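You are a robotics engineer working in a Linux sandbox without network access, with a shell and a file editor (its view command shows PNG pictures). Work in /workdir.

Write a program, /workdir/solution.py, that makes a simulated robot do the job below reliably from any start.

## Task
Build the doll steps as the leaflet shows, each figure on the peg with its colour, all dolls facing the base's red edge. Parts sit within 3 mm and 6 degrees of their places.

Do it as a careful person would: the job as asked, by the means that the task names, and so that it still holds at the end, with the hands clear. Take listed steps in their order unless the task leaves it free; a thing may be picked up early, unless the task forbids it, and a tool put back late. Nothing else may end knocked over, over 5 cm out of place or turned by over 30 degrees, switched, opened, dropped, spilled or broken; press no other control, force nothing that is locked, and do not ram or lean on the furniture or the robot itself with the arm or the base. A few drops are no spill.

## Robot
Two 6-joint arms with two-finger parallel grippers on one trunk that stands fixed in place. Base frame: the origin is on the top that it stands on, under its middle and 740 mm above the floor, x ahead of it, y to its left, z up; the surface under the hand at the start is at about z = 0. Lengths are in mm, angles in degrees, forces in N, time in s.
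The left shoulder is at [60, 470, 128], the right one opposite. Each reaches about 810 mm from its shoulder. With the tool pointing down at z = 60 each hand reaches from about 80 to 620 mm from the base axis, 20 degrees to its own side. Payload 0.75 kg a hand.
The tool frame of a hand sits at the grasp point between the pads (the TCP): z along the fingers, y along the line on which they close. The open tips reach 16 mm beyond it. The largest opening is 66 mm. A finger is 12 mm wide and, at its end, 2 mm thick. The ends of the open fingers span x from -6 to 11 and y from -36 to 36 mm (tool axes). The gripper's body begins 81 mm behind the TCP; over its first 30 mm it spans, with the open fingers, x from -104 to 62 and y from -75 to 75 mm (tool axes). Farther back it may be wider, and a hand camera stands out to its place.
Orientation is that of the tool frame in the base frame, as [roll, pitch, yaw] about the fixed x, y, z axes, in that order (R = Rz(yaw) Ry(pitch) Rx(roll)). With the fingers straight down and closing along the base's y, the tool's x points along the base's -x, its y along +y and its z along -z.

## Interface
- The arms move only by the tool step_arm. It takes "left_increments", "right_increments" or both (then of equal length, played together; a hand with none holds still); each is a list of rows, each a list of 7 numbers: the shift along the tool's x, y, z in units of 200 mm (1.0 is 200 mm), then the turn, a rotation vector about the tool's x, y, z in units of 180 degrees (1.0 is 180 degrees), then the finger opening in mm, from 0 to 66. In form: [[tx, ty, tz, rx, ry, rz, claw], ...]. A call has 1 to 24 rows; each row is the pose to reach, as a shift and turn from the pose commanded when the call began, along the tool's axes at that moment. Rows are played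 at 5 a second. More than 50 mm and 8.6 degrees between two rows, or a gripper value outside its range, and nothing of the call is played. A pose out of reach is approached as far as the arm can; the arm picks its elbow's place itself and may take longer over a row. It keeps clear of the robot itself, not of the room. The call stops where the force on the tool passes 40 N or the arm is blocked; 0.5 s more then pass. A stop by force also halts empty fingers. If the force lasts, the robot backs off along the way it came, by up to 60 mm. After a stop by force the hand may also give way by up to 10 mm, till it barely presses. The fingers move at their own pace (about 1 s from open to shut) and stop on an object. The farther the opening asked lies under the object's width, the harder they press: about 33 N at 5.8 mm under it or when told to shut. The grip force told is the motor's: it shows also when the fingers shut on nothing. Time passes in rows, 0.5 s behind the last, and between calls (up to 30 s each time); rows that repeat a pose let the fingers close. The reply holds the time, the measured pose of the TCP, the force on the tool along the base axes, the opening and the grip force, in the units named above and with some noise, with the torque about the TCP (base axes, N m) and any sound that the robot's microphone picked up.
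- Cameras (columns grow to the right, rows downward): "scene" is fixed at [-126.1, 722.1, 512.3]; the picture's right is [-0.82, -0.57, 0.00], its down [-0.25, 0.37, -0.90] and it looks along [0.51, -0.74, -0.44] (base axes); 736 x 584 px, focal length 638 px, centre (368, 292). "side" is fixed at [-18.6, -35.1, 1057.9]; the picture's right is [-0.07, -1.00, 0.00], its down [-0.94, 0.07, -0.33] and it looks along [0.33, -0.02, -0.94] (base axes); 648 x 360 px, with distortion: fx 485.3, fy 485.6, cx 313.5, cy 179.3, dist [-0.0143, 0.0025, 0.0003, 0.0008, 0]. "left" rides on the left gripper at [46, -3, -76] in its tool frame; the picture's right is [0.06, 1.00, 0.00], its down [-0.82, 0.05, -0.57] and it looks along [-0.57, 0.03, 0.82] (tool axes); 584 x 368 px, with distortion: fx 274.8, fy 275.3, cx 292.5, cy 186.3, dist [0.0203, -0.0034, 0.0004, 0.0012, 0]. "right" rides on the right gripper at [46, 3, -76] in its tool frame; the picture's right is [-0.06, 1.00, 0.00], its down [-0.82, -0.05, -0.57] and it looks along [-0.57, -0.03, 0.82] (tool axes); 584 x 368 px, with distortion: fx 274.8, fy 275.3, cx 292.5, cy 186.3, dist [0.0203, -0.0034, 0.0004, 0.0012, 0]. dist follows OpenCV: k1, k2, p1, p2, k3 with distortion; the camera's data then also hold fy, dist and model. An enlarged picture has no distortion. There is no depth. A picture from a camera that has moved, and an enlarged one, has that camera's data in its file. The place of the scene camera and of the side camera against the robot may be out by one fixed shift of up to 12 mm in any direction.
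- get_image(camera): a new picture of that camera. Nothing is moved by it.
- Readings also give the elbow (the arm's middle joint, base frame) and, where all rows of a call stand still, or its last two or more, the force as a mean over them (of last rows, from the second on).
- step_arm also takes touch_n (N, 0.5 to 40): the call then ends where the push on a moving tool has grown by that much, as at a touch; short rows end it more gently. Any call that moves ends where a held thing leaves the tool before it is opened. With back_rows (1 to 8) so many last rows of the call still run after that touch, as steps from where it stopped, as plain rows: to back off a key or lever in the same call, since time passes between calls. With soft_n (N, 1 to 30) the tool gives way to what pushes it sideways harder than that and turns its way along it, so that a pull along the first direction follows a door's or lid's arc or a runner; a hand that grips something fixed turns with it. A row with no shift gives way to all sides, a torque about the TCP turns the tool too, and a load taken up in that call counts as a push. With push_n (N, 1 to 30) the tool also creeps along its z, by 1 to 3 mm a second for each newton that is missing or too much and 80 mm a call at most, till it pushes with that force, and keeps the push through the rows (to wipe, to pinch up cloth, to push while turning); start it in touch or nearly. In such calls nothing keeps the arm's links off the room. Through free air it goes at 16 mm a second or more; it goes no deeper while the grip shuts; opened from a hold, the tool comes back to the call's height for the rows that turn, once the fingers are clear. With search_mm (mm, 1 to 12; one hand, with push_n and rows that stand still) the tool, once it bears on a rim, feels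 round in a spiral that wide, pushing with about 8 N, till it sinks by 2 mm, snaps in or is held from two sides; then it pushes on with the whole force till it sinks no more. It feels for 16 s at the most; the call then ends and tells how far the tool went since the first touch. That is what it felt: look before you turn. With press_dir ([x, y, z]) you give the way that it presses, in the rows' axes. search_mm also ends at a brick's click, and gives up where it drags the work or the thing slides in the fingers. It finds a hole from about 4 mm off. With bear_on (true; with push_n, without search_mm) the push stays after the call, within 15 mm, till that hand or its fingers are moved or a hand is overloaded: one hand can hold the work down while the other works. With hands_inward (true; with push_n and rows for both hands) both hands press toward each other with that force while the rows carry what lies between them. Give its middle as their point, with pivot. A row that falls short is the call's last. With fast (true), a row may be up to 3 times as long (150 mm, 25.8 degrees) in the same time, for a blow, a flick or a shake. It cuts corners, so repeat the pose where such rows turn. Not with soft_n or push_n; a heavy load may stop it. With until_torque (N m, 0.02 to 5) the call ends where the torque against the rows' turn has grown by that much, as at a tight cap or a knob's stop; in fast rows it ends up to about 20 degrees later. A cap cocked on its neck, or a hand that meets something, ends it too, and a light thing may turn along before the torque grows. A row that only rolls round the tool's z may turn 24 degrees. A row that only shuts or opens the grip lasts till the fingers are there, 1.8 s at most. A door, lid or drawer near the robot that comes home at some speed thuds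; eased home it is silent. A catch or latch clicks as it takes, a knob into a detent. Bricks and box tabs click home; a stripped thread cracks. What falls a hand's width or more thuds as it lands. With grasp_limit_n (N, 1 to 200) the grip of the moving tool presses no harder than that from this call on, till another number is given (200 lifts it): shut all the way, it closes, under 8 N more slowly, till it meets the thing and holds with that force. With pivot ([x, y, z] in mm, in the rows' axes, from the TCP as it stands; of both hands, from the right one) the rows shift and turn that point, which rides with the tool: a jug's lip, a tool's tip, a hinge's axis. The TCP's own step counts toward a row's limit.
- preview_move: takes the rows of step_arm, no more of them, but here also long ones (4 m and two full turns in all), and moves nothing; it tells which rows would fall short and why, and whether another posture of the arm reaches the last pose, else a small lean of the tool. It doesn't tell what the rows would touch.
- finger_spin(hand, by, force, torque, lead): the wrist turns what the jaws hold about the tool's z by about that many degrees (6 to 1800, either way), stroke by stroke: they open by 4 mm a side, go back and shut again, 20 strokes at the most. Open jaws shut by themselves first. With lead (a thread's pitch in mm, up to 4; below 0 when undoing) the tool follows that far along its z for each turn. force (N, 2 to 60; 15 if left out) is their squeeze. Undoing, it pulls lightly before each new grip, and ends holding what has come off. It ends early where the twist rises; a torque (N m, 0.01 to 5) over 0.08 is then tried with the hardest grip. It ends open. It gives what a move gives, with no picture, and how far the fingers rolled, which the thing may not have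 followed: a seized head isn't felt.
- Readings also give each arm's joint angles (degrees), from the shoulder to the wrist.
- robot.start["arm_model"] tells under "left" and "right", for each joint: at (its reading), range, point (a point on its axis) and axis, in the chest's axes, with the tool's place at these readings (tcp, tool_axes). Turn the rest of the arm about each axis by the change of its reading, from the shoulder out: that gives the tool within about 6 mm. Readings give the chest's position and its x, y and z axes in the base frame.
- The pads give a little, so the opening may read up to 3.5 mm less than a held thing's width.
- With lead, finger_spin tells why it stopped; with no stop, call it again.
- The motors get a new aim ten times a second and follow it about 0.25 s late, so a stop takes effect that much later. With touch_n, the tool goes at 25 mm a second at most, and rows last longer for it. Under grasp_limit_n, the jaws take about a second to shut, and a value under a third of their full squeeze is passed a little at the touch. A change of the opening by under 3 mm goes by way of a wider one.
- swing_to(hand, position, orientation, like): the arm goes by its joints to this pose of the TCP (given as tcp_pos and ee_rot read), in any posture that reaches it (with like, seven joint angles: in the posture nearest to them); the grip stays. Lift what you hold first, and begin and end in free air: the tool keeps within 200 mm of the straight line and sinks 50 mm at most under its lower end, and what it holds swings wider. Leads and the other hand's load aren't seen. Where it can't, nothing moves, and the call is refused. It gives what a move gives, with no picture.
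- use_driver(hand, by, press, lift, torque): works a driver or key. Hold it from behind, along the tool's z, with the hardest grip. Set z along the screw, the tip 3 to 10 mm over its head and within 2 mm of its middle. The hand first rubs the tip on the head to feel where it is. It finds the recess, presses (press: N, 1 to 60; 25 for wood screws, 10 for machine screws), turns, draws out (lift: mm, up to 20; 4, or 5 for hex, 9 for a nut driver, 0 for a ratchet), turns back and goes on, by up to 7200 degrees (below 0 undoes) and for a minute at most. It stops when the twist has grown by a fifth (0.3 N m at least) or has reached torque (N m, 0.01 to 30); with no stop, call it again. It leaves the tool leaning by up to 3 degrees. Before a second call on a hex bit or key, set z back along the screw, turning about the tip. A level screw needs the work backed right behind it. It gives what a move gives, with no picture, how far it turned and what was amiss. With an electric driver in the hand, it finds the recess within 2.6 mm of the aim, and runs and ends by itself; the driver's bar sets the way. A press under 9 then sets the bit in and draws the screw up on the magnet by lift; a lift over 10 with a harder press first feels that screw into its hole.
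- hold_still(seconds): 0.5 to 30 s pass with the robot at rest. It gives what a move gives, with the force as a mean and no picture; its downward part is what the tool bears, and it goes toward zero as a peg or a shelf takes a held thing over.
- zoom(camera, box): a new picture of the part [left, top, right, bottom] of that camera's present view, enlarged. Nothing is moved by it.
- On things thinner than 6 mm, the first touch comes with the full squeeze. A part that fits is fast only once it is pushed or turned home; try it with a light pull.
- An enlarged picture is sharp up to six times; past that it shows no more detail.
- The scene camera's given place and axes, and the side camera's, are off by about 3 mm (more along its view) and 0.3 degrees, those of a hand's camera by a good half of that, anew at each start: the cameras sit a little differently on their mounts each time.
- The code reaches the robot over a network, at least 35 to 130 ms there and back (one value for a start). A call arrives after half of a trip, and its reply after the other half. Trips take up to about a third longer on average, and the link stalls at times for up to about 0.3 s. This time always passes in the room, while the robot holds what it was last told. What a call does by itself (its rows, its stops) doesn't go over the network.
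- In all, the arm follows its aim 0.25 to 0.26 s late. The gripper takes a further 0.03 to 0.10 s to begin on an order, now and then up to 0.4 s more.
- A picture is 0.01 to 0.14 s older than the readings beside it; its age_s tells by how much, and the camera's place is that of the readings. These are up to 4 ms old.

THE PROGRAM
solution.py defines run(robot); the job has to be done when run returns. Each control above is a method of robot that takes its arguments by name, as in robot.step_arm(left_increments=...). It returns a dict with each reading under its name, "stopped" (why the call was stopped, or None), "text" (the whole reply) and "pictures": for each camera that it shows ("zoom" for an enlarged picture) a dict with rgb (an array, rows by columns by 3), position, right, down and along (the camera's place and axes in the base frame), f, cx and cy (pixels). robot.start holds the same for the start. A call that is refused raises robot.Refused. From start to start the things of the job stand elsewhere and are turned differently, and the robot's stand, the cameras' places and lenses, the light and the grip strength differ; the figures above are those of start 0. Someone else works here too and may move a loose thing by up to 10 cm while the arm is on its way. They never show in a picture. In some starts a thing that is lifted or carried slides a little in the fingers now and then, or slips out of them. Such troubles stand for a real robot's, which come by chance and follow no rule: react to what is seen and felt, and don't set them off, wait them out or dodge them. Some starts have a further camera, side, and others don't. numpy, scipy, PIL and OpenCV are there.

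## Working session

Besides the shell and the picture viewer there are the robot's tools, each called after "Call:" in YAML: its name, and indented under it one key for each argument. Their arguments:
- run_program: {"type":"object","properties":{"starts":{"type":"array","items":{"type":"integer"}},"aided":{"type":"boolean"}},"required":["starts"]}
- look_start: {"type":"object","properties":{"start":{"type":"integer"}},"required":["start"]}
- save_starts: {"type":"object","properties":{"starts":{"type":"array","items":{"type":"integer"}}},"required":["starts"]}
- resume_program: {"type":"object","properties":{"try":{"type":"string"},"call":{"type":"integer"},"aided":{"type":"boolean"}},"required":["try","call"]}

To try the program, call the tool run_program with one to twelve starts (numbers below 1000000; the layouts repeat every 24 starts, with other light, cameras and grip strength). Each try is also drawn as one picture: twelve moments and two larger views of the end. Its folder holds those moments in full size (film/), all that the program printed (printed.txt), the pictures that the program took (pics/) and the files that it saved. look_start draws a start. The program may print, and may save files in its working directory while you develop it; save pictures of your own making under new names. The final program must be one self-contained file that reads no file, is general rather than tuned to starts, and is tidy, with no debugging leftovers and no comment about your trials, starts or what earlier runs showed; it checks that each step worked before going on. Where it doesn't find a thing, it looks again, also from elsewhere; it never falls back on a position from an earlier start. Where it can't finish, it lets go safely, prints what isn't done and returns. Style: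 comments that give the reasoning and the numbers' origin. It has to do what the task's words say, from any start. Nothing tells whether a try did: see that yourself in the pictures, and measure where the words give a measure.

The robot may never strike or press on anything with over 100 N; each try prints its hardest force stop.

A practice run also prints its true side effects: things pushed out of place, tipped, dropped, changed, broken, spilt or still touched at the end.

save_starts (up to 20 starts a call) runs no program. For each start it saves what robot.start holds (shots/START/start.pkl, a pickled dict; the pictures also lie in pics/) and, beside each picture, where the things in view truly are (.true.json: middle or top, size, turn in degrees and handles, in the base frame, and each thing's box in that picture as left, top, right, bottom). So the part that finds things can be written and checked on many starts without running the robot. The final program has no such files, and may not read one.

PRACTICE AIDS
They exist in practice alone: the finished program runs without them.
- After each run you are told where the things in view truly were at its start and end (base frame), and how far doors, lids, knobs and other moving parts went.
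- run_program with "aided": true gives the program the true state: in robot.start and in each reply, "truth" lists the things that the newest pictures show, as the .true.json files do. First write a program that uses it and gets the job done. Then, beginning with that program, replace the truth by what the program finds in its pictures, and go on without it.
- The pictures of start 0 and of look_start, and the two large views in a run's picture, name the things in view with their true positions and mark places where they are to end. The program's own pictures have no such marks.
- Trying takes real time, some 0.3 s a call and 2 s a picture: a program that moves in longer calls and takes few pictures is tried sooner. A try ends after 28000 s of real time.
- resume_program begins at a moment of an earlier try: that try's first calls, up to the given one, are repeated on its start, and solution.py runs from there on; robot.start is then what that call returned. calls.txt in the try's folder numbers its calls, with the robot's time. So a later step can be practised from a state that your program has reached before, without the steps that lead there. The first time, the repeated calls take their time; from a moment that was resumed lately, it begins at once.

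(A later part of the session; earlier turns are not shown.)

```bash
cd /workdir; cat src/k_plan.py src/l_job.py
```

```text
from j_search import *


def figure_grasps(figure):
    """The ways to hold a figure as it now lies. Widths are those that the shut fingers read."""
    if figure.upright:
        # A doll is taken by its head, the pot by its belly; at 25 degrees the camera sees the face.
        for turn, tilt in product(range(-180, 180, 15), (25, 33, 17, 42, 8, -12, -25)):
            # Tilted back and gripping with the fingertips, the hand gets nearest to its own foot.
            cost, tips = abs(tilt - 25) / 10, shift(-6, 0, -6) if tilt < 0 else np.eye(4)
            if figure.kind == "doll":
                yield Grasp(cost + abs(turn) / 60, down((0, 0, HEAD_Z), 90 + turn, tilt) @ tips, 19, 37)
            else:
                yield Grasp(cost, down((0, 0, 23), 90, tilt) @ tips, 32, 48, turn * DEG)
        return
    # From above, with the fingertips. Fingers that point to its foot can stand it up.
    height, width = (31, 21) if figure.kind == "doll" else (19, 32)
    spin = np.arctan2(-figure.T[2, 0], figure.T[2, 1]) + np.pi
    for aside, tilt, roll, short, extra in product(
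            (0, -15, 15, -30, 30), (52, 44, 62, 90, 115, 130), (0, np.pi), (6, 9, 12), (20, 13)):
        T = down((0, 0, height), 90, tilt) @ flat(0, 0, -short, roll)
        yield Grasp(abs(aside) / 10 + abs(tilt - 52) / 20 + roll / 3 + short / 6 - extra / 10, T, width,
                    width + extra, spin + aside * DEG)


@cache
def working_grasps(kind):
    """The ways to hold a side, a tread or the arch for its joint: from above, over its centre of mass."""
    if kind == "tread":
        # Rolled a little, the palm keeps off the arch in the next rack. Off its rack, the grip is shallower.
        return [Grasp(abs(x) / 25 + heading / 180 + abs(tilt - 20) / 10 + abs(roll) / 10 + (z - 11) / 3,
                      down((x, 0, z + 0.4 * abs(roll)), heading, tilt) @ pose(rot_x(roll * DEG)), 51, OPEN)
                for x, z, heading, tilt, roll in product((0, -25, 25), (11, 18.7), (0, 180), (20, 28, 12, 38),
                                                         (0, -5, 5, -7, 7))]
    points, across, width = ([(0, 15, 55), (0, 30, 85)], 90, 8) if kind == "side" else ([(0, 0, 94)], 0, 7)
    return [Grasp(k + flip / 180 + abs(tilt - 22) / 10, down(point, across + flip, tilt), width, width + 17)
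            for (k, point), flip, tilt in product(enumerate(points), (0, 180), (22, 30, 12, 40))]


@cache
def passing_grasps(kind):
    """The ways to pick up such a part when it has fallen over, and to hold it for the other hand."""
    x, y, z = np.eye(3)
    # Each is a point, the way of the fingers, the line on which they close, and the width there.
    if kind == "tread":
        holds = [((at, 0, 4 - 7 * k), k * z, y, 51) for at, k in product((-65, 65), (-1, 1))]
    elif kind == "side":
        holds = [((0, 15, 20), z, x, 8), ((0, 55, 40), -y, x, 8)]
        for k in (-1, 1):
            holds += [((12.5 * k, 54, 84), -k * x, y, 53), ((12.5 * k, -40, 17.5), -k * x, z, 34)]
    else:
        holds = []
        for a, k in product(np.array([90, 55, 125, 25, 155]) * DEG, (-1, 1)):
            point, out = arch_line(a), unit(64 * np.cos(a) * x + SIDE_X * np.sin(a) * z)
            holds += [(point + 12 * k * y, -k * y, out, 17), (point, k * out, y, 7)]
    return [Grasp(3 + abs(tilt) / 20 + short, pose(np.c_[np.cross(line, way), line, way] @ rot_y(tilt * DEG), point)
                  @ flat(0, 0, -short, roll), width, min(width + 18, OPEN))
            for (point, way, line, width), tilt, roll, short in product(holds, (0, -20, 20), (0, np.pi), (0, 1.5, 3))]


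def hands_apart(one, other):
    """The room between two hands that hold the same part with these grasps."""
    a, b = hand_balls(one.opening), hand_balls(other.opening)
    return np.min(cdist(apply(one.T, a[:, :3]), apply(other.T, b[:, :3])) - a[:, 3:] - b[:, 3])


class Planner(Search):
    """Choosing a grasp and the place to go with it."""

    # Half the base's diagonal, 158 mm, fits between the racks only round this point of the tray.
    HUB = shift(0, -15, TRAY_TOP)

    def site(self):
        """Where the steps are built. Turned by 30 degrees, their front looks at the right shoulder, and
        the left arm lays the treads along their length. Both arms reach best on the robot's middle line."""
        x, y, z = (self.tray.T @ self.HUB)[:3, 3]
        return self.base.T if self.base.seated else flat(x, y - np.clip(y, -12, 12), z, -30 * DEG)

    def base_path(self):
        """The base's way to its site in steps of 12 mm or 5 degrees: to the hub, round, and on."""
        hub, site = (self.tray.T @ self.HUB)[:3, 3], self.site()
        yaw = yaw_of(self.base.T)
        turn = wrap(yaw_of(site) - yaw)
        stops = [np.r_[self.base.T[:2, 3], hub[2], yaw], np.r_[site[:3, 3], yaw + turn]]
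        if abs(turn) > 12 * DEG:
            stops[1:1] = [np.r_[hub, yaw], np.r_[hub, yaw + turn]]
        path = stops[:1]
        for a, b in zip(stops, stops[1:]):
            path += list(np.linspace(a, b, int(np.linalg.norm((b - a) / [12, 12, 12, 5 * DEG]) + 1.8))[1:])
        return [flat(*p) for p in path]

    def in_the_way(self, points, spare=0):
        """Whether figures at these points would be swept by the base, or not stand in front of the steps."""
        points = np.c_[points[:, :2], np.full(len(points), TRAY_TOP + 10)]
        swept = np.min([self.base.shape.distance(apply(inv(T), points)) for T in self.base_path()], 0)
        return (swept < 45 + spare) | (apply(inv(self.site()), points)[:, 1] > -135 - spare)

    def spots(self, figure):
        """Up to twelve free and level places for a figure, the best first, each with its cost."""
        xy = np.array(list(product(range(130, 541, 15), range(-520, 0, 15))), float)
        ring = 22 * np.array([(np.cos(a), np.sin(a)) for a in np.arange(16) * np.pi / 8])
        heights = Ground([self.room, self.tray]).under(xy[:, None] + np.vstack([ring, ring / 2, [0, 0]]))
        z = np.where(heights[:, 0] > TRAY_TOP / 2, TRAY_TOP, 0)
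        column = np.stack([np.c_[xy, z + height, np.full(len(z), 30)] for height in (15, 50)], 1)
        free = self.room_for(column, (self.room, self.tray, figure)).min(1) + 30
        # At 330 mm from its shoulder, the right hand can come from nearly all sides.
        cost = abs(np.linalg.norm(xy - self.right.shoulder[:2], axis=1) - 330) / 70 + (70 - free) / 12
        good = (abs(heights - z[:, None]).max(1) < 1.5) & (free > 34) & ~self.in_the_way(xy, 15)
        chosen = []
        for i in np.flatnonzero(good)[np.argsort(cost[good])]:
            if len(chosen) < 12 and all(np.linalg.norm(xy[i] - p[:2]) > 50 for _, p in chosen):
                chosen.append((cost[i], np.r_[xy[i], z[i]]))
        return chosen

    def fits(self, arm, part, T, width, ignore=()):
        """The hand's clearance when it brings the part to, or takes it from, the tool pose T."""
        return self.reach(arm, [T, T @ BACK, shift(0, 0, 38) @ T], width, [part, *ignore])

    def stopovers(self, part):
        """Where a figure can be put down on the way to its peg, as groups of poses, the best first."""
        handy, upright, lying = [], [], []
        for cost, p in self.spots(part):
            away = np.arctan2(*(p - self.right.shoulder)[1::-1])
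            for turn in range(-180, 180, 30):
                T = flat(*p, away + (turn - 90) * DEG)
                # Handy: the right hand can take it from the front, as it has to for the peg.
                front = down((0, 0, HEAD_Z if part.kind == "doll" else 23), 90, 25)
                ready = self.fits(self.right, part, T @ front, 50) > (8 if part.kind == "doll" else 2)
                (handy if ready else upright).append((cost + abs(turn) / 90, T))
                # One that cannot be stood up from here is laid with its head toward the right arm.
                if not part.upright and abs(turn) <= 60:
                    R = rot_z(away + np.pi + turn * DEG - np.arctan2(part.T[1, 2], part.T[0, 2])) @ part.T[:3, :3]
                    lowest = np.min((part.shape.points - part.shape.centre) @ R[2])
                    lying.append((cost + abs(turn) / 90, pose(R, p - [0, 0, lowest] - R @ part.shape.centre)))
        return [[T for _, T in sorted(group, key=lambda c: c[0])] for group in (handy, upright, lying)]

    def can_seat(self, arm, part, grasp, seat):
        """A part goes in with the hand over its middle, and a doll with its face toward the camera."""
        hold = grasp.T
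        if hold[2, 2] > -np.cos(44 * DEG) or abs(hold[0, 3]) > 40:
            return False
        if part.figure and (arm is not self.right or abs(hold[1, 1]) > np.sin(50 * DEG) or hold[0, 1] > 0):
            return False
        return self.fits(arm, part, seat @ hold, grasp.width + 12) > 0.5

    def seaters(self, arm, part, seat):
        return [g for g in sorted(working_grasps(part.kind), key=lambda g: g.cost) if self.can_seat(arm, part, g, seat)]

    def options(self, part, ignore=()):
        """The grasps that an arm can reach now, the best first."""
        found = []
        grasps = figure_grasps(part) if part.figure else working_grasps(part.kind) + passing_grasps(part.kind)
        for grasp, arm in product(grasps, self.arms):
            T = part.T @ flat(0, 0, 0, grasp.spin) @ grasp.T
            room = self.fits(arm, part, T, grasp.opening, ignore) if T[2, 2] < -0.5 else -1
            if room > 0.3:
                usual = self.left if part.kind in ("tread", "arch") else self.right
                found.append((grasp.cost + max(6 - room, 0) / 3 + 2 * (arm is not usual), arm, grasp))
        return [(arm, grasp) for _, arm, grasp in sorted(found, key=lambda o: o[0])]

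    def plans(self, part, seat, ignore=()):
        """Each arm and grasp with which the part can go on: straight to the seat if possible, else
        a figure to a stopover and a large part to the other hand."""
        options = self.options(part, ignore)
        if seat is not None:
            yield from ((arm, grasp) for arm, grasp in options if self.can_seat(arm, part, grasp, seat))
        if not part.figure:
            seaters = {arm: self.seaters(self.other(arm), part, seat)[:20] for arm in self.arms}
            yield from sorted(options, key=lambda o: not any(hands_apart(o[1], g) > 12 for g in seaters[o[0]]))
            return
        for group in self.stopovers(part) if options else ():
            for arm, grasp in options[:60]:
                spin = flat(0, 0, 0, grasp.spin)
                if any(self.fits(arm, part, (T if T[2, 2] > 0.99 else T @ spin) @ grasp.T, grasp.width + 12) > 1.5
                       for T in group):
                    yield arm, grasp

    def takeovers(self, giver, seat):
        """Grasps with which the other hand can take over what the giver holds: first those for the
        joint, then those that leave room for the giver to take it back for the joint."""
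        part, hold = giver.held, giver.grasp
        yield from [g for g in self.seaters(self.other(giver), part, seat) if hands_apart(hold, g) > 12][:6]
        back = self.seaters(giver, part, seat)[:6]
        rooms = [(min(hands_apart(hold, g), max(hands_apart(g, b) for b in back), 25) - g.cost
                  - np.linalg.norm(g.T[:3, 3] - part.shape.skin[0].mean(0)) / 20, g)
                 for g in passing_grasps(part.kind) if back and hands_apart(hold, g) > 12]
        yield from [g for _, g in sorted(rooms, key=lambda r: -r[0])[:8]]

    def meeting(self, giver, grasp):
        """A tool pose for the giver, in free air, at which the other hand reaches the grasp; or None."""
        part, taker, found = giver.held, self.other(giver), []
        for turn in Rotation.random(2500, self.rng).as_matrix():
            T = pose(turn, self.rng.uniform((200, -100, 150), (400, 100, 300)) - turn @ part.shape.centre)
            q = []
            for arm, hold in ((giver, giver.grasp.T), (taker, grasp.T)):
                q += [arm.solve(T @ hold @ back, spare=8) for back in (np.eye(4), BACK) if all(p is not None for p in q)]
            if any(p is None for p in q) or max(np.max(abs(q[k] - q[k + 1])) for k in (0, 2)) > 35 * DEG:
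                continue
            ours, theirs = self.balls(giver, q[0], OPEN), taker.balls(q[3], OPEN)
            links = np.min(cdist(ours[:, :3], theirs[-13:, :3]) - ours[:, 3:] - theirs[-13:, 3])
            if min(links, self.room_for(np.vstack([ours, theirs]), [part]).min()) > 30:
                # Little swinging of the part, and a taker that looks down, as it was calibrated.
                found.append((np.linalg.norm(q[0] - giver.q) + 2 * (T @ grasp.T)[2, 2], T @ giver.grasp.T))
        return min(found, key=lambda f: f[0])[1] if found else None

    def base_stroke(self):
        """The arm, the grasp on a groove's outer wall, and the poses of the longest drag along the path."""
        path, best = self.base_path(), (1, None)
        for arm, x, y, heading, tilt in product(self.arms[::-1], (-122.5, 122.5), (0, -30, 30, -60, 60), (-90, 90), (25, 10)):
            T, steps = down((x, y, BASE_TOP + 9), heading, tilt), 0
            while steps < len(path) and self.reach(
                    arm, [path[max(steps - 1, 0)] @ T, path[steps] @ T, path[steps] @ T @ BACK], 15, [self.base]) > 2:
                steps += 1
            if steps > best[0]:
                best = (steps, (arm, Grasp(0, T, 11, 15), path[:steps]))
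            if steps == len(path):
                break
        if best[1] is None:
            raise NoWay("no hand reaches the base")
        return best[1]
from k_plan import *


class Job(Planner):
    """The leaflet's steps, each checked, and what to do when one fails."""

    def __init__(self, robot):
        super().__init__(robot)
        self.robot, self.pending = robot, set()
        # For each part in the leaflet's order: what carries it, and its place on that.
        self.places = {side: (self.base, shift(x, 0, GROOVE_FLOOR)) for side, x in zip(self.sides, (-SIDE_X, SIDE_X))}
        for tread, y, top in zip(self.treads, STEP_YS, STEP_TOPS):
            self.places[tread] = (self.base, shift(0, y, top))
        self.places[self.arch] = (self.treads[-1], shift(0, ARCH_Y, TREAD_TOP))
        for tread in self.treads[::-1]:
            for paint, x in reversed(TREADS[tread.name][1].items()):
                self.places[self.figures[paint]] = (tread, shift(x, PEG_Y, TREAD_TOP))

    def seat(self, part):
        carrier, place = self.places[part]
        # A tread goes by the pegs of the two sides, which have some play in their grooves.
        return (between(*(s.T for s in self.sides), 0.5) if part.kind == "tread" else carrier.T) @ place

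    def check(self, part):
        """Notes and tells whether the part, as last measured, is home: to 2 mm and 3.5 degrees."""
        off = inv(self.seat(part)) @ part.T
        marks = JOINTS[part.kind].marks
        turned = part.kind != "pot" and abs(yaw_of(off)) + max(part.yaw_doubt - 2 * DEG, 0) > 3.5 * DEG
        TRACE("check", part.name, six(off) / spread(1, 1), part.yaw_doubt / DEG)
        part.seated = np.linalg.norm(apply(off, marks) - marks, axis=1).max() < 2 and off[2, 2] > 0.997 and not turned
        if part.seated:
            part.put(part.T, self.places[part][0])
        return part.seated

    def mount(self, arm, seat, carrier):
        """Puts the held part into a joint, lets go, and measures where it has come to rest."""
        part = arm.held
        self.insert(arm, seat)
        self.release(arm, carrier)
        part.put(seat() @ flat(0, 0, 0, yaw_of(inv(seat()) @ part.T) * part.figure), carrier)
        self.confirm([self.eyes.snap(a) for a in self.arms], part, part.doubt(part.T, 2, 0 if part.figure else 2))
        if part.kind == "doll":
            part.yaw_doubt += 2 * DEG
            self.read_face(arm, part)

    def put_aside(self, arm):
        """Takes the held part to its rack or a stopover, as the hand really holds it, or else back."""
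        part = arm.held
        rack = None if part.figure else self.tray.T @ shift(*RACKS[part.name])
        for T in [*(sum(self.stopovers(part), []) if part.figure else [rack]), part.taken_from]:
            if T is part.taken_from or self.fits(arm, part, T @ arm.grasp.T, arm.grasp.opening) > 0.3:
                try:
                    TRACE("aside", part.name, T[:3, 3], yaw_of(T) / DEG, T[2, 2])
                    # The sides' and the arch's racks are as tight as their joints.
                    if T is rack and part.kind != "tread":
                        return self.mount(arm, lambda: self.tray.T @ shift(*RACKS[part.name]), self.tray)
                    return self.set_down(arm, T)
                except NoWay:
                    if arm.held is None:
                        raise
        raise NoWay(f"there is no place to put the {part.name} down")

    def hand_over(self, giver):
        """Passes a large part to the other hand in mid-air, which is how a fallen one is righted."""
        part, taker = giver.held, self.other(giver)
        for grasp in self.takeovers(giver, self.seat(part)):
            T = self.meeting(giver, grasp)
            TRACE("meeting", part.name, giver.name, six(grasp.T) / spread(1, 1), None if T is None else six(T) / spread(1, 1))
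            if T is not None:
                with suppress(NoWay):
                    self.make_room(giver, T)
                    self.travel(giver, T)
                    self.pick(taker, part, grasp)
                    self.release(giver, taker.hand)
                if taker.held:
                    return taker
        raise NoWay(f"the {part.name} can't be handed over")

    def take(self, part, seat):
        """Picks the part up by the best plan that the arm can travel to; tells which arm has it."""
        near = [f for f in self.figures.values() if f is not part and f in self.things and not f.seated
                and part.shape.distance(apply(inv(part.T), [f.middle]))[0] < 85]
        # If figures hem the part in, they are moved first; if they are stuck too, they may be brushed.
        for ignore in ((), near):
            for tries, (arm, grasp) in zip(range(4), self.plans(part, seat, ignore)):
                part.spin(grasp.spin)
                TRACE("take", part.name, arm.name, six(grasp.T) / spread(1, 1), grasp.cost)
                try:
                    part.taken_from = part.T
                    self.pick(arm, part, grasp)
                    self.lift(arm)
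                    return arm
                except NoWay as why:
                    TRACE("noway", why)
                    if arm.held:
                        return arm
                    part.spin(-grasp.spin)
            for figure in sorted(near, key=lambda f: np.linalg.norm(f.middle - part.middle)):
                if not ignore and figure not in self.pending and self.options(part, [figure]):
                    self.persist(figure, self.move_aside)
                    return None
        raise NoWay(f"no hand reaches the {part.name}")

    def examine(self, part):
        """Before a figure is taken, its pose has to be known well enough to choose the grasp."""
        if part.figure and not part.upright:
            self.seek(part)
        if part.figure and (part.yaw_doubt > 12 * DEG or not part.upright):
            self.inspect(part)

    def move_aside(self, figure):
        self.examine(figure)
        arm = self.take(figure, None)
        if arm:
            self.put_aside(arm)
        return arm is not None

    def clear(self, figure):
        """Tells whether the figure is out of the way; if not, it is carried toward the right arm."""
        if not self.in_the_way(figure.middle[None])[0]:
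            return True
        self.move_aside(figure)
        return False

    def clear_figures(self):
        """The nearest first, as they may bar the way to the others; then those that could not be had."""
        figures = sorted(self.figures.values(), key=lambda f: np.linalg.norm(f.middle - self.right.shoulder))
        for figure in [f for f in figures if not self.persist(f, self.clear)]:
            if figure in self.things and self.options(figure):
                self.persist(figure, self.clear)

    def set_base(self, base):
        """One stroke of sliding the base over the felt, if it is not at its site yet."""
        self.inspect(base)
        mm, degrees = gap(base.T, self.site())
        TRACE("base", base.T[:3, 3], yaw_of(base.T) / DEG)
        base.seated = mm < 8 and degrees < 4
        if base.seated:
            return True
        arm, grasp, path = self.base_stroke()
        TRACE("stroke", arm.name, len(path), len(self.base_path()), six(grasp.T) / spread(1, 1))
        self.pick(arm, base, grasp)
        for k in range(1, len(path), 4):
            self.line(arm, *(T @ inv(base.local) for T in path[k:k + 4]), step=20)
            self.confirm([self.eyes.snap(arm)], base)
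        self.release(arm, self.tray)
        base.put(flat(*base.T[:2, 3], TRAY_TOP, yaw_of(base.T)), self.tray)
        return False

    def assemble(self, part):
        """One carry of a part toward its place, if it is not there yet."""
        self.examine(part)
        if self.check(part):
            return True
        arm = self.take(part, self.seat(part))
        if arm is None:
            return False
        if part.kind == "pot":
            part.spin(np.arctan2(*-inv(part.local)[:2, 1][::-1]))
        for _ in range(3):
            if not part.figure and not self.can_seat(arm, part, arm.grasp, self.seat(part)):
                arm = self.hand_over(arm)
        if part.yaw_doubt < 4 * DEG and self.can_seat(arm, part, arm.grasp, self.seat(part)):
            self.mount(arm, lambda: self.seat(part), self.places[part][0])
            return self.check(part)
        self.put_aside(arm)
        return False

    def let_go(self, arm):
        """Frees a hand after a mishap. What it still holds is put aside, or else lowered where it is."""
        part = arm.held
        if part and abs(arm.width - arm.held_width) < 5 and part is not self.base:
            with suppress(NoWay):
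                self.line(arm, shift(0, 0, 20) @ arm.hand.T, step=6)
            try:
                return self.put_aside(arm)
            except Trouble as trouble:
                print(f"While putting it aside: {trouble}.")
        if arm.held:
            self.things.remove(part)
            rest = pose(part.T[:3, :3], self.ground().rest(part.shape, part.T[None, :3, :3], part.middle[None, :2])[0])
            self.things.append(part)
            if abs(arm.width - arm.held_width) < 5 and rest[2, 3] < part.T[2, 3]:
                with suppress(Trouble):
                    self.line(arm, rest @ arm.grasp.T, step=5)
            part.put(rest, self.tray)
            arm.held = None
        arm.play([arm.aim], max(arm.grip, arm.width + 12))
        if self.room_for(arm.balls(arm.q, arm.width)).min() < 25:
            with suppress(NoWay):
                self.line(arm, arm.hand.T @ shift(0, 0, -20), arm.hand.T @ BACK, step=10)

    def recover(self, part):
        """Looks for a part after a mishap, first where it should be."""
        if part in self.things:
            with suppress(Trouble):
                return self.inspect(part)
        self.seek(part)
        self.inspect(part)

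    def persist(self, part, step):
        """Repeats step(part) till it reports success, with a fresh look after each mishap."""
        self.pending.add(part)
        astray, mishaps, blocked, done = part not in self.things, 0, 0, False
        for _ in range(14):
            try:
                if astray:
                    self.recover(part)
                astray, done = False, step(part)
            except Trouble as trouble:
                print(f"Trying again, as {trouble}.")
                TRACE("TROUBLE", part.name, trouble)
                reply = self.robot.hold_still(seconds=1)
                for arm in sorted(self.arms, key=lambda a: a.held is not None):
                    arm.take(reply)
                    with suppress(Trouble):
                        self.let_go(arm)
                # What was twice out of reach or out of sight will be so a third time.
                blocked += isinstance(trouble, NoWay) or part not in self.things
                astray, mishaps = True, mishaps + 1
            if done or mishaps == 6 or blocked == 2:
                break
        self.pending.remove(part)
        return done

    def review(self, part):
        self.inspect(part)
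        return self.check(part) or self.assemble(part)

    def build(self):
        for arm in self.arms:
            arm.sync()
        self.take_stock()
        self.clear_figures()
        if not self.persist(self.base, self.set_base):
            return
        for part in self.places:
            # With the sides out of their rack, the figures that stood behind them can be reached.
            if part is self.treads[0]:
                self.clear_figures()
            # Figures stand each for itself; all else carries what follows.
            if not self.persist(part, self.assemble) and part.kind in ("side", "tread"):
                return
        # A later move may have brushed a figure, so each is looked at once more.
        for figure in self.figures.values():
            self.persist(figure, self.review)


def run(robot):
    job = Job(robot)
    TRACE("job", job)
    try:
        job.build()
    except Trouble as trouble:
        print(f"Giving up, as {trouble}.")
    for arm in job.arms:
        with suppress(Trouble):
            if arm.held:
                job.let_go(arm)
            job.park(arm)
    missing = [part.name for part in job.places if not part.seated]
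    print("Not in place: " + ", ".join(missing) + "." if missing else "The doll steps are built.")
```

```bash
cd /workdir; cat src/j_search.py; cat tools/tr.py tools/dev.py tools/build.py
```

```text
from i_hands import *

# Hand poses (x, y, z, heading, tilt) whose pictures together show the table as far as the arms reach.
OVERVIEW = {"left": [(250, 310, 300, 15, -15), (370, 130, 270, -45, 0), (260, 50, 300, 30, -15),
                     (310, 460, 300, -120, -15), (290, 520, 300, -105, -15)],
            "right": [(310, -120, 270, 60, 0), (170, -190, 270, 0, -15), (230, -270, 300, 0, -15),
                      (400, -420, 300, 60, -15), (360, -460, 300, 105, -15), (350, -540, 300, 120, -15),
                      (320, -540, 270, 15, -15)]}
# The ways a part can lie: turns about its x and y, and how far each may vary (degrees).
RESTS = {"base": [(0, 0, 0, 0)], "tread": [(0, 0, 0, 0), (0, 0, 6, 4), (180, 0, 6, 4)],
         "side": [(0, 0, 0, 0), (0, 90, 5, 6), (0, -90, 5, 6)], "arch": [(0, 0, 0, 0), (90, 0, 8, 4)],
         "doll": [(0, 0, 0, 0), (98, 0, 0, 0), (80, 0, 12, 0)], "pot": [(0, 0, 0, 0), (104, 0, 0, 0), (80, 0, 12, 0)]}


class Search(Hands):
    """Finding the tray and the parts, at the start and whenever one has gone astray."""

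    def __init__(self, robot):
        super().__init__(robot)
        self.base = Part("base", "base", base_shape())
        self.sides = [Part(name, "side", side_shape()) for name in ("first side", "second side")]
        self.treads = [Part(name, "tread", tread_shape(*colours)) for name, colours in TREADS.items()]
        self.arch = Part("arch", "arch", arch_shape())
        self.figures = {paint: Part("pot", "pot", pot_shape()) if paint == GREY else
                        Part(name + " doll", "doll", doll_shape(paint)) for name, paint in FIGURES.items()}
        self.racked = [*self.sides, *self.treads, self.arch]

    def still(self, view):
        """Frees a view from its hand, so that it stays true when the arm moves on."""
        view.hand = Body("past hand", None, view.hand.T)
        return view

    def overview(self, calibrated=True):
        views = []
        for arm in self.arms:
            self.park(self.other(arm))
            for x, y, z, heading, tilt in OVERVIEW[arm.name]:
                for higher in (0, 50):
                    try:
                        self.travel(arm, down((x, y, z + higher), heading, tilt), OPEN)
                    except NoWay:
                        continue
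                    view = self.eyes.snap(arm)
                    if calibrated:
                        self.measure([view])
                    views.append(self.still(view))
                    break
        return views

    def balance(self, arm, views):
        """Sets a camera's colours by the grey felt: the commonest tint near neutral."""
        rgb = np.vstack([cv2.blur(v.rgb, (5, 5))[::3, ::3][v.free[::3, ::3]] for v in views])
        rgb = rgb[np.all((rgb > 25) & (rgb < 235), 1)]
        tint, mode = np.log(rgb[:, ::2] / rgb[:, 1:2]), np.zeros(2)
        for radius in (0.3, 0.2, 0.15, 0.1, 0.1):
            near = np.linalg.norm(tint - mode, axis=1) < radius
            mode = np.median(tint[near], 0)
        # The pale wall and the leaflet share that tint; the felt is the darker third.
        gain = (110 / np.percentile(rgb[near, 1], 33) / np.exp([mode[0], 0, mode[1]])).astype(np.float32)
        self.eyes.gain[arm] *= gain
        for view in views:
            view.brighten(gain)

    def find_tray(self, views):
        """The three coloured treads in their rack give the tray away; its edges then fix the arms."""
        treads = Shape()
        for name, (paint, _) in TREADS.items():
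            treads.box(paint, (-124, 124), (-26, 26), (0, TREAD_TOP), shift(*RACKS[name]))
        treads.done()
        ground = Ground([Body("rack", slab_shape((0, 800), (-700, 700), treads.lo[2]), np.eye(4))])
        guesses = [best_poses(treads, RESTS["base"], [Evidence(v, [self.room], True)], ground)[0] for v in views]
        order = np.argsort([-score for _, score, _ in guesses])
        self.tray.local = guesses[order[0]][0]
        self.things = [self.tray, *self.racked]
        for part in self.racked:
            part.local, part.parent = shift(*RACKS[part.name]), self.tray
        # The first round teaches the filter; the others place each view with all that it has learnt.
        left = [views[k] for k in order]
        for last in (False, False, True):
            for view in views if last else list(left):
                view.hand.local = self.eyes.predict(view, self.eyes.state)
                result = self.eyes.locate([view], {}, self.things, self.things, learn=not last)
                TRACE("fit", [view], result)
                if not last and result.found > 0.5:
                    left.remove(view)
        if len(left) > len(views) / 2:
            raise Trouble("the tray was not found")

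    def find_leaflet(self, views):
        """The leaflet leans somewhere along the tray's back edge, where it is in the hands' way."""
        leaflet, tries = Body("leaflet", leaflet_shape(), np.eye(4), self.tray), []
        for x in range(-300, 301, 40):
            leaflet.local = shift(x, 212, 0) @ pose(rot_x(-35 * DEG))
            doubt = leaflet.doubt(self.tray.T @ shift(x, 212, 0), (20, 6, 0), (5, 0, 3))
            tries.append((fit(views, {leaflet: doubt}, [leaflet], [leaflet, *self.things]).score, leaflet.local))
        TRACE("leaflet", np.array([t[0] for t in tries]).round())
        leaflet.local = max(tries, key=lambda t: t[0])[1]
        self.things.append(leaflet)

    def ground(self):
        """What a part can rest on; nothing stays on top of the arch or of a figure."""
        return Ground([self.room] + [b for b in self.things
                                     if not (isinstance(b, Part) and (b.figure or b is self.arch))])

    def find(self, parts, views, near=None):
        """Searches the views for parts whose places are unknown, and adds those found to the things."""
        ground = self.ground()
        evidence = [Evidence(v, [self.room, *self.things], not parts[0].figure) for v in views]

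        def search(part):
            return best_poses(part.shape, RESTS[part.kind], evidence, ground, near, 1 if part.figure else 12)

        # The surest is settled first, and one that had claimed the same spot is sought again.
        claims = {part: search(part) for part in parts}
        while claims:
            part = max(claims, key=lambda p: claims[p][0][1])
            guesses = claims.pop(part)
            T, score, shown = guesses[0]
            TRACE("found", part.name, apply(T, part.shape.centre), np.arccos(T[2, 2].clip(-1, 1)) / DEG, score, shown)
            found = score > 0.3
            if found and not part.figure:
                # The colours of the woods differ little, so a large part's edges have the last word.
                support, T = max((self.trace(part, guess[0], views) for guess in guesses), key=lambda r: r[0])
                found = support > 0.45
            if found:
                part.put(T, self.tray)
                part.seated, part.yaw_doubt = False, np.pi * (part.kind == "doll")
                self.things.append(part)
                for e in evidence:
                    e.explain(part)
                claims.update({p: search(p) for p, rival in claims.items()
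                               if np.linalg.norm(apply(rival[0][0], p.shape.centre) - part.middle) < 35})

    def trace(self, part, T, views):
        """The share of a large part's edges that the views bear out near the guess T, and its pose then."""
        body, lean = Part(part.name, part.kind, part.shape), 3.0 * (part.kind != "base")
        body.local = T
        for mm, degrees in ((12, 6), (3, 2)):
            result = fit(views, {body: body.level_doubt(mm, degrees, 2 * lean, lean)}, [body], [body, *self.things])
        TRACE("guess", body.middle, body.T[2, :3], result.seen[body], result.support[body])
        return result.support[body] * result.seen[body] / (result.seen[body] + 30), body.T

    def take_stock(self):
        """Finds everything. Till then, the hands keep above 150 mm, the height of the racked parts."""
        self.fog = [Body("fog", slab_shape((150, 700), (-660, 660), 150), np.eye(4))]
        views = self.overview(calibrated=False)
        self.fog = []
        for arm in self.arms:
            self.eyes.seat_camera(arm, [v for v in views if v.arm is arm])
            self.balance(arm, [v for v in views if v.arm is arm])
        self.find_tray(views)
        self.find_leaflet(views)
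        result = fit(views, {p: p.level_doubt(1.5, 0.7) for p in self.racked}, self.racked, self.things)
        TRACE("fit", views[:1], result)
        self.find([self.base], views)
        self.find(list(self.figures.values()), views)

    def look(self, points, distances, prefer=None, ignore=(), swap=False):
        """Brings a camera to bear on the points: the right one, unless they lie far to the left."""
        for arm in self.arms if (points[:, 1].mean() > 130) != swap else self.arms[::-1]:
            for _ in range(2):
                try:
                    return arm, self.face(arm, points, distances, (0, 15, 30, 45), prefer, ignore)
                except NoWay:
                    self.park(self.other(arm))
        raise NoWay("there is no place to look from")

    def look_round(self, part, headings):
        """One more view of the ground round a lost part's last place, from a heading not yet used."""
        place = np.r_[part.middle[:2], self.ground().under(part.middle[:2]) + 20]
        # A part is moved by 100 mm at the most; one that falls may roll about as far.
        wide = 100 + part.shape.radius
        ring = place + [(r * np.cos(a), r * np.sin(a), 0) for r in (20, 0.6 * wide) for a in np.arange(6) * 60 * DEG]
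        self.fog = [Body("fog", Shape().disc(WOOD, *place[:2], 0, place[2] + part.shape.hi[2], wide).done(), np.eye(4))]
        try:
            arm, heading = self.look(ring, (230, 290, 350, 420), swap=len(headings) == 2,
                                     prefer=lambda h: sum(4 * np.exp(-abs(wrap(h - k))) for k in headings))
        finally:
            self.fog = []
        headings.append(heading)
        view = self.eyes.snap(arm)
        self.measure([view])
        return self.still(view)

    def seek(self, part):
        """Finds a part anew: round its last place, from up to four sides, and failing that everywhere."""
        views, headings, before = [], [], part.middle
        riders = [b for b in self.things if b.rides_on(part)]
        self.things = [b for b in self.things if b not in riders]
        for _ in range(4 if riders else 0):
            with suppress(NoWay):
                views.append(self.look_round(part, headings))
            if len(views) > 1:
                self.find([part], views, (before, 110 + part.shape.radius))
                if part in self.things:
                    break
        if part not in self.things:
            self.find([part], views + self.overview())
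        self.things += [b for b in riders if b is not part]
        if part not in self.things:
            raise Trouble(f"the {part.name} is not to be seen")
        # If it has not moved after all, its edges merely show badly in this light.
        if np.linalg.norm(part.middle - before) < 8 and part.upright:
            part.share = 0.35

    def inspect(self, part):
        """A close look at a part, from the front if it is a doll whose heading is known."""
        front = yaw_of(part.T) + np.pi / 2
        known = part.kind == "doll" and part.upright and part.yaw_doubt < 45 * DEG
        arm, _ = self.look(part.corners(-3), (140, 180, 230) if part.figure else (260, 320),
                           (lambda h: abs(wrap(h - front))) if known else None, [part])
        self.confirm([self.eyes.snap(arm)], part)
        if part.figure:
            self.read_face(arm, part)
"tr.py run from to [skip tags]: a compact trace"
import sys,re
r=sys.argv[1];r=r.replace('_','_start') if 'start' not in r else r
a,b=int(sys.argv[2]),int(sys.argv[3]);skip=set(sys.argv[4:])
only=[s[1:] for s in skip if s[0]=='+']
for l in open(f'/workdir/runs/{r}/trace.txt'):
    w=l.split()
    if not w[0].isdigit(): continue
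    if a<=int(w[0])<=b and (w[1] in only if only else w[1] not in skip):
        l=re.sub(r'np\.float64\((.{1,4})[^)]*\)',r'\1',l);l=re.sub(r'\[ +','[',l);l=re.sub(r' +',' ',l)
        l=l.replace('_tread','T').replace('_doll','D').replace('first_side','S1').replace('second_side','S2').replace('/0.','/.')
        print(l.strip()[:200])
"development hooks: trace log and annotated pictures"
from util import *
import builtins
T0=time.time();N=[0];W=[None];KEEP=[]
def fmt(a):
    if isinstance(a,np.ndarray): return np.array2string(a,precision=2,suppress_small=True,max_line_width=200)
    if isinstance(a,float): return '%.2f'%a
    return str(a)
class Stop(BaseException): pass
BAD=[0];LIMIT=[5400,14]
def wrap_run(run):
    def go(robot):
        try: run(robot)
        except Stop: print('STOPPED by the development cap')
        print('cpu %.0f s, real %.0f s'%(time.process_time(),time.time()-T0))
    return go
def trace(tag,*a):
    BAD[0]+=tag=='TROUBLE'
    if time.time()-T0>LIMIT[0] or BAD[0]>LIMIT[1]: raise Stop
    if tag=='job': W[0]=a[0];return
    if tag=='play':
        with open('plays.pkl','ab') as f: pickle.dump((a[0].name,np.array(a[1]),a[0].q,a[0].force,a[0].way,a[0].held is not None),f)
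        if np.max(abs(a[0].q-a[0].aim))<2.5*DEG and 'short' not in a[2]['text']: return
        tag,a='SHORT',[a[0].name,(a[0].q-a[0].aim)/DEG,a[0].q/DEG,a[2]['text'][:420].replace('\n',' | ')]
    if tag=='fit':
        views,r=a;N[0]+=1;os.makedirs('fits',exist_ok=True)
        ims=[overlay(v,list(r.seen),1,3,[b for b in W[0].things if b not in r.seen]) for v in views]
        cv2.imwrite('fits/%04d.jpg'%N[0],np.vstack(ims),[1,90])
        with open('keep.pkl','ab') as f: pickle.dump((N[0],[(v.arm.name,cv2.imencode('.png',np.clip(v.rgb/v.gain,0,255).round().astype('uint8'))[1],v.gain,v.f,v.c,v.camera,cv2.imencode('.png',v.free.astype('uint8'))[1],v.hand.T,v.arm.width) for v in views],{b.name:b.T for b in W[0].things},[x.held.name for x in W[0].arms if x.held]),f)
        a=['#%d'%N[0],''.join(v.arm.name[0] for v in views),'%.2f'%r.found]+['%s:%d/%.2f'%(b.name.replace(' ','_'),r.seen[b],r.support[b]) for b in r.seen if r.seen[b]>5]
    with open('trace.txt','a') as f: f.write('%4d %s %s\n'%(time.time()-T0,tag,' '.join(fmt(x) for x in a)))
"build.py [dev]: joins src/*.py into solution.py"
import sys,glob,re,ast
dev='dev' in sys.argv
DOC=open('/workdir/src/_doc.txt').read()
out=[]
for f in sorted(glob.glob('/workdir/src/[a-z]_*.py')):
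    s=open(f).read()
    s=re.sub(r'^from [a-z]_\w+ import \*\n','',s,flags=re.M)
    if not dev:
        drop=set()
        for n in ast.walk(ast.parse(s)):
            if isinstance(n,ast.Expr) and 'TRACE' in (getattr(n.value,'id',None),getattr(getattr(n.value,'func',None),'id',None)):
                drop|=set(range(n.lineno-1,n.end_lineno))
        s=''.join(l for i,l in enumerate(s.splitlines(True)) if i not in drop and not l.startswith('import sys; TRACE'))
    out.append(s.strip('\n')+'\n')
s='\n\n'.join(out)
if dev: s="import sys\nsys.path[:0]=['/workdir/tools','/workdir/src']\nimport dev\n"+s+"\nrun=dev.wrap_run(run)\n"
else:
    s=DOC+s
    assert 'TRACE' not in s
compile(s,'solution.py','exec')
open('/workdir/solution.py','w').write(s)
print(len(s.splitlines()),'lines; long:',sum(len(l)>120 for l in s.splitlines()))
```

```bash
cd /workdir; cat src/f_find.py; cat tools/util.py; ls runs | tail -20
```

```text
from f_eyes import *


# --------------------------------------------------------------------------------------
# Finding a part anew. Each pixel gives the odds that it shows a certain paint rather than
# what is known to lie behind it; a pose is as good as the odds summed over the part's skin.
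# --------------------------------------------------------------------------------------
def colour_code(rgb):
    """One of 32 x 32 x 32 cells, on a root scale so that dark colours are told apart too."""
    k = (np.sqrt(np.clip(rgb, 0, 255)) * 2).astype(int)
    return (k[..., 0] * 32 + k[..., 1]) * 32 + k[..., 2]


def colour_shares(codes):
    counts = np.bincount(codes, minlength=32 ** 3).astype(np.float32).reshape(32, 32, 32)
    return gaussian_filter(counts, 0.6).ravel() / (len(codes) + 1)


@cache
def paint_table(gain):
    """For each paint, the log share of each colour cell under light of all strengths, for a camera's gain."""
    rng, n, table = np.random.default_rng(0), 40000, []
    for colour in COLOURS:
        light = np.exp(rng.normal(-0.45, 0.32, (n, 1)) + rng.normal(0, 0.025, (n, 3)))
        # The wooden table throws warm light on things, and gloss adds white.
        light *= np.exp(rng.exponential(0.08, (n, 1)) * [1, 0.1, -1.2])
        rgb = np.hypot(colour, rng.lognormal(3.3, 0.8, (n, 1))) * light
        table.append(colour_shares(colour_code(np.minimum(rgb, 253 * np.array(gain)))))
    table[HEAD] = 0.6 * table[HEAD] + 0.4 * table[SKIN]
    table[LEAF] = 0.3 * (table[GREEN] + table[GREY] + table[BROWN]) + 0.1 * table[BLACK]
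    return np.log(np.array(table) + 1e-6)


class Evidence:
    """A view, held against the scene that is known to be in it.

    The colours to expect of a wide surface are counted in the view itself, which allows for shadows
    and clutter. Where the part sought could fill much of the surface, the known paints serve.
    """

    def __init__(self, view, scene, fills=False):
        self.view, self.camera, self.table = view, view.camera, paint_table(tuple(view.gain))
        width, height = view.size
        grid = np.stack(np.meshgrid(np.arange(1.5, width + 2, 4), np.arange(1.5, height + 2, 4)), -1)
        depth, label, _ = cast(scene, self.camera[:3, 3], view.rays(grid.reshape(-1, 2)) @ self.camera[:3, :3].T)

        def enlarged(cells):
            return np.kron(cells.reshape(grid.shape[:2]), np.ones((4, 4), cells.dtype))[:height, :width]

        self.depth, self.code, label = enlarged(np.minimum(depth, 1e4)), colour_code(view.rgb), enlarged(label)
        expected = np.full(self.code.shape, 2e-5)
        for paint in np.unique(label[view.free]):
            region = label == paint
            wide = not fills and paint in (NOTHING, WOOD, FELT, WHITE, BLACK) and np.sum(region & view.free) > 5000
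            shares = colour_shares(self.code[region & view.free]) if wide else np.exp(self.table[paint])
            # The scene is a few pixels out, so near a border either side's colours are expected.
            region = cv2.dilate(region.astype(np.uint8), np.ones((7, 7))) > 0
            expected[region] = np.maximum(expected[region], shares[self.code[region]])
        self.expected = np.log(expected)

    def odds(self, paint, row, column):
        return np.clip(self.table[paint, self.code[row, column]] - self.expected[row, column], -2, 3)

    def score(self, shape, R, p, count=150):
        """For many poses: the odds summed over the skin that shows, and the share of it that does."""
        points, paint, normal = (a[:count] for a in shape.skin)
        turn = (self.camera[:3, :3].T @ R).transpose(0, 2, 1)
        X = points @ turn + apply(inv(self.camera), p)[:, None]
        far = np.linalg.norm(X, axis=2)
        pixels = self.view.project(X)
        column, row = np.rint(np.clip(pixels, 0, self.view.size - 1)).astype(int).transpose(2, 0, 1)
        shows = self.view.usable(pixels) & (far < self.depth[row, column] + 10)
        # A point counts by the area that it takes up in the picture, and not at all near the outline.
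        shows = shows * np.maximum(-1.7 * np.sum(normal @ turn * X, 2) / far - 0.3, 0)
        return np.mean(shows * self.odds(paint, row, column), 1), shows.mean(1)

    def explain(self, body):
        """Takes a found part's pixels out of the evidence for others."""
        points = apply(inv(self.camera) @ body.T, body.shape.points)
        if points[:, 2].min() > 10:
            self.view = copy(self.view)
            self.view.hide(points)

    def hints(self, paint):
        """A row for each pixel that speaks for the paint: its weight, the eye, its ray, and how far that goes."""
        row, column = 2 * np.array(np.nonzero(self.view.free[::2, ::2] & (self.depth[::2, ::2] < 900)))
        weight = self.odds(paint, row, column) - 0.8
        rays = self.view.rays(np.c_[column, row]) @ self.camera[:3, :3].T
        return np.c_[weight ** 2, 0 * rays + self.camera[:3, 3], rays, self.depth[row, column]][weight > 0]


class Ground:
    """The height of the scene on a 3 mm grid over the work area."""
    FIRST, LAST = np.array([40.0, -640]), np.array([700.0, 600])

    def __init__(self, scene):
        x, y = np.meshgrid(*(np.arange(a, b + 3, 3) for a, b in zip(self.FIRST, self.LAST)), indexing="ij")
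        eye = np.array([0, 0, 1e6])
        rays = unit(np.c_[x.ravel(), y.ravel(), 0 * x.ravel()] - eye)
        far, paint, _ = cast(scene, eye, rays)
        heights = np.clip(eye[2] + far * rays[:, 2], 0, 400).reshape(x.shape)
        # A figure sinks over a peg.
        self.heights = np.where(paint.reshape(x.shape) == PEG, minimum_filter(heights, 5), heights)

    def under(self, xy):
        at = np.rint((np.clip(xy, self.FIRST, self.LAST) - self.FIRST) / 3).astype(int)
        return self.heights[at[..., 0], at[..., 1]]

    def rest(self, shape, R, xy):
        """Where the shape's origin is when, so turned, it rests with its centre over xy."""
        points = shape.balls[:, :3] - shape.centre
        points = points[::len(points) // 150 + 1] @ R.transpose(0, 2, 1)
        # Drawn in a little, so that a part does not seem to rest on what is merely beside it.
        z = np.max(self.under(xy[:, None] + 0.7 * points[..., :2]) - points[..., 2], 1)
        return np.c_[xy, z] - R @ shape.centre


def best_poses(shape, rests, evidence, ground, near=None, count=1):
    """Distinct poses that the evidence favours, the best first, with their scores and how much shows.

    rests lists the ways it may lie, as turns about its x and y and how far these may vary.
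    near, a point and a distance, limits the search.
    """
    rng = np.random.default_rng(0)
    points, paints, _ = shape.skin
    rests, guesses = np.array(rests, float) * DEG, []

    def turns(x):
        return Rotation.from_euler("ZXY", x[:, 2:5]).as_matrix()

    def judge(x):
        R = turns(x)
        p = ground.rest(shape, R, x[:, :2])
        score, shown = np.sum([e.score(shape, R, p) for e in evidence], 0)
        allowed = np.all((x[:, :2] > ground.FIRST) & (x[:, :2] < ground.LAST), 1) & (p[:, 2] < 175)
        if near is not None:
            allowed &= np.linalg.norm(x[:, :2] - near[0][:2], axis=1) < near[1]
        # A pose that fits well should beat one that fits loosely in more views.
        return np.where(allowed, score / np.sqrt(shown + 0.2), -10), shown, p

    # First guesses put a random point of the skin on the ray of a pixel that has its paint.
    for paint in np.flatnonzero(np.bincount(paints) > 0.04 * len(paints)):
        hints, n = np.vstack([e.hints(paint) for e in evidence]), 500
        if len(hints):
            _, eye, ray, far = np.hsplit(rng.choice(hints, n, p=hints[:, 0] / hints[:, 0].sum()), (1, 4, 7))
            x = np.c_[np.zeros((n, 2)), rng.uniform(0, 2 * np.pi, n), rests[rng.integers(len(rests), size=n)]]
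            R = turns(x)
            point = (R @ points[rng.choice(np.flatnonzero(paints == paint), n), :, None])[..., 0]
            # It lies before what the ray would hit; how far before follows from the ground beneath it.
            height = (eye + ray * far)[:, 2] + rng.uniform(5, 120, n)
            for _ in range(3):
                hit = eye + ray * ((height - eye[:, 2]) / np.minimum(ray[:, 2], -0.05))[:, None]
                x[:, :2] = (hit - point + R @ shape.centre)[:, :2]
                height = (ground.rest(shape, R, x[:, :2]) + point)[:, 2]
            guesses.append(x)
    if not guesses:
        return [(np.eye(4), 0.0, 0.0)]
    x = np.vstack(guesses)
    # The best of each way of lying then climb on their own, in ever smaller random steps.
    score = judge(x)[0]
    x = np.vstack([x[np.argsort(-np.where(np.all(x[:, 3:] == r, 1), score, -20))[:36 // len(rests)]] for r in rests])
    for size, keep in zip((1, 1, 0.7, 0.5, 0.35, 0.25, 0.15, 0.1, 0.06), (36, 24, 16, 12, 8, 6, 4, 3, 1)):
        steps = size * np.c_[np.tile([0.16 * shape.radius] * 2 + [0.25], (len(x), 1)), x[:, 5:], 0 * x[:, 5:]]
        trial = x + steps * rng.normal(size=(min(400 // len(x), 30), len(x), 7))
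        trial[0] = x
        score = judge(trial.reshape(-1, 7))[0].reshape(-1, len(x))
        x = trial[score.argmax(0), np.arange(len(x))][np.argsort(-score.max(0))]
        # One whose points lie within a tenth of the part's size of a better one's adds nothing.
        marks = points[:12] @ turns(x).transpose(0, 2, 1) + judge(x)[2][:, None]
        twins = np.linalg.norm(marks[:, None] - marks, axis=3).mean(2) < 0.2 * shape.radius
        x = x[~np.tril(twins, -1).any(1)][:max(keep, count)]
    score, shown, p = judge(x)
    return [(pose(*T), s, n) for T, s, n in zip(zip(turns(x), p), score, shown)]


def facing(doll, view, scene):
    """The turn about its axis that lays the doll's model face on the one in the view, and its doubt.

    The head is unrolled into a map of azimuth and height, on which the turn is a shift.
    """
    azimuth, z = np.meshgrid(np.arange(360) * DEG, np.arange(44.6, 56, 0.3))
    ring = np.sqrt(HEAD_RADIUS ** 2 - (z - HEAD_Z) ** 2)
    out = np.stack([ring * np.sin(azimuth), -ring * np.cos(azimuth), z - HEAD_Z], -1)
    points, eye = apply(doll.T @ shift(0, 0, HEAD_Z), out), view.camera[:3, 3]
    pixels, rays = view.project(apply(inv(view.camera), points)), unit(points - eye)
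    free = cast(scene, eye, rays.reshape(-1, 3))[0].reshape(z.shape) > np.linalg.norm(points - eye, axis=2) - 2
    square_on = -np.sum(out @ doll.T[:3, :3].T * rays, 2) / HEAD_RADIUS
    weight = np.clip(3 * square_on - 0.8, 0, 1) * free * view.usable(pixels)
    r, g, b = view.sample(pixels).transpose(2, 0, 1)

    def match(seen, model):
        return np.fft.irfft(np.sum(np.fft.rfft(seen * weight) * np.fft.rfft(model).conj(), 0))

    # Even in shade, skin is yellower than hair by 35 grey levels; low down, the hair mirrors the dress.
    warm = np.clip((r + g - 2 * b - 36) / 10, -1, 1) * (z > 48)
    score = match(warm, abs(wrap(azimuth)) < HAIRLINE) / np.sum(z[:, 0] > 48)
    # Only the back of the head in view leaves a wide range of turns equally good.
    mean = np.average(np.exp(1j * azimuth[0]), weights=np.exp((score - score.max()) / 2))
    turn, doubt = np.angle(mean), np.sqrt(2 - 2 * min(abs(mean), 1))
    # The eyes, the bindi and the mouth are darker than the skin round them, and sharper marks.
    spots = sum(np.clip(3 * (size - np.hypot(ring * wrap(azimuth - a * DEG), z - h)) + 0.5, 0, 1) for a, h, size in SPOTS)
    light = np.log(g + 10)
    around = [gaussian_filter(x, (5, 10), mode=("nearest", "wrap")) for x in (light * weight, weight)]
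    score = match(around[0] / (around[1] + 1e-6) - light, spots) / spots.sum()
    score = np.where(abs(wrap(azimuth[0] - turn)) < 10 * DEG + doubt, score, 0)
    TRACE("facing", doll.name, turn / DEG, doubt / DEG, float(score.max()))
    if score.max() > 0.15:
        return np.angle(np.sum(np.maximum(score - 0.7 * score.max(), 0) * np.exp(1j * azimuth[0]))), 1.5 * DEG
    return turn, max(doubt, 3 * DEG)
import sys,pickle,json,glob,time,os;sys.path[:0]=['/workdir/src','/workdir/tools']
from f_find import *
np.set_printoptions(precision=2,suppress=True,linewidth=220)
def bgr(v): return np.ascontiguousarray(np.clip(v.rgb if hasattr(v,'rgb') else v,0,255).astype('uint8')[...,::-1])
def overlay(view,bodies,sc=2,spacing=3,others=(),mask=False):
    I=bgr(view)
    if mask: I[~view.free]=I[~view.free]//2+np.uint8([60,0,60])
    I=cv2.resize(I,None,fx=sc,fy=sc,interpolation=cv2.INTER_CUBIC)
    for b in bodies:
        if not in_sight(view,b): continue
        px=visible_edges(view,b,list(bodies)+list(others),spacing)[1]
        for u in px: cv2.circle(I,tuple(np.rint(((u+.5)*sc-.5)*4).astype(int)),int(1.5*sc),(255,255,0),-1,cv2.LINE_AA,2)
    return I
def sheet(ims,cols,out='/workdir/view/a.png',labels=None):
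    h=max(i.shape[0] for i in ims);w=max(i.shape[1] for i in ims);M=np.zeros(((len(ims)+cols-1)//cols*h,cols*w,3),'uint8')
    for k,i in enumerate(ims):
        i=i.copy()
        if labels is not None: cv2.putText(i,str(labels[k]),(3,13),0,0.45,(0,255,255),1)
        M[k//cols*h:k//cols*h+i.shape[0],k%cols*w:k%cols*w+i.shape[1]]=i
    cv2.imwrite(out,M)
def truth_of(n):
    T={}
    for f in glob.glob(f'/workdir/shots/{n%24}/pics/*.true.json'):
        for t in json.load(open(f))['things']: T[t['name'],tuple(t['centre'])]=t
    return list(T.values())
def startno(): return int(os.getcwd().split('start')[-1].split('_')[0])
PN=dict(red=RED,green=GREEN,yellow=YELLOW,orange=ORANGE,white=WHITE,pink=PINK,blue=BLUE,purple=PURPLE,black=BLACK)
def true_bodies(n):
    "tray and dict of bodies from the saved truth (development only)"
    B={};k=0
    for t in truth_of(n):
        x,y,z=t['centre'];T=flat(x,y,t['foot_top_z'][0],t['yaw']*DEG);nm=t['name']
        if nm=='grooved base': B['base']=Body('base',base_shape(),T)
        elif nm=='stepped side': k+=1;B['side%d'%k]=Body('side%d'%k,side_shape(),T)
        elif nm in TREADS: B[nm]=Body(nm,tread_shape(*TREADS[nm]),T)
        elif 'doll' in nm or 'pot' in nm:
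            sh=pot_shape() if 'pot' in nm else doll_shape(PN[nm.split()[0]])
            B[nm]=Body(nm,sh,T);B[nm].truth=t
    a=B['green tread'].T[:2,3];b=(B['side1'].T[:2,3]+B['side2'].T[:2,3])/2
    yaw=np.arctan2(*(b-a)[::-1])-np.arctan2(92-66,212.5+295);K=flat(*a,0,yaw)@shift(295,-66,0)
    tray=Body('tray',tray_shape(),K)
    B['arch']=Body('arch',arch_shape(),K@shift(-295,145.3,29))
    for b in B.values(): b.put(b.T,tray)
    return tray,B
def records(f):
    with open(f,'rb') as h:
        while True:
            try: yield pickle.load(h)
            except EOFError: return
def kept(run,want=None):
    "number, views, poses, held of each fit in a run"
    for n,vs,T,held in records(f'/workdir/runs/{run}/keep.pkl'):
        if want is not None and n not in want: continue
        V=[]
        for name,png,gain,f,c,cam,free,hand,width in vs:
            v=View(dict(rgb=cv2.imdecode(png,1)*gain,f=f,cx=c[0]+.5,cy=c[1]+.5),Body(name,None,hand),inv(hand)@cam);v.free=cv2.imdecode(free,0)>0;v.name=name;v.width=width;v.gain=gain;V.append(v)
        yield n,V,T,held
def shape_of(k):
    return (pot_shape() if 'pot' in k else doll_shape(PN[k.split()[0]]) if 'doll' in k else tread_shape(*TREADS[k]) if 'tread' in k else globals()[k.rstrip('12').split()[-1]+'_shape']())
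013_start2
013_start4
014_start14
014_start22
014_start38
014_start46
015_start0
015_start14
015_start18
015_start5
016_start5
017_start0
018_start1
018_start10
018_start12
018_start13
018_start17
018_start21
018_start3
018_start8
```

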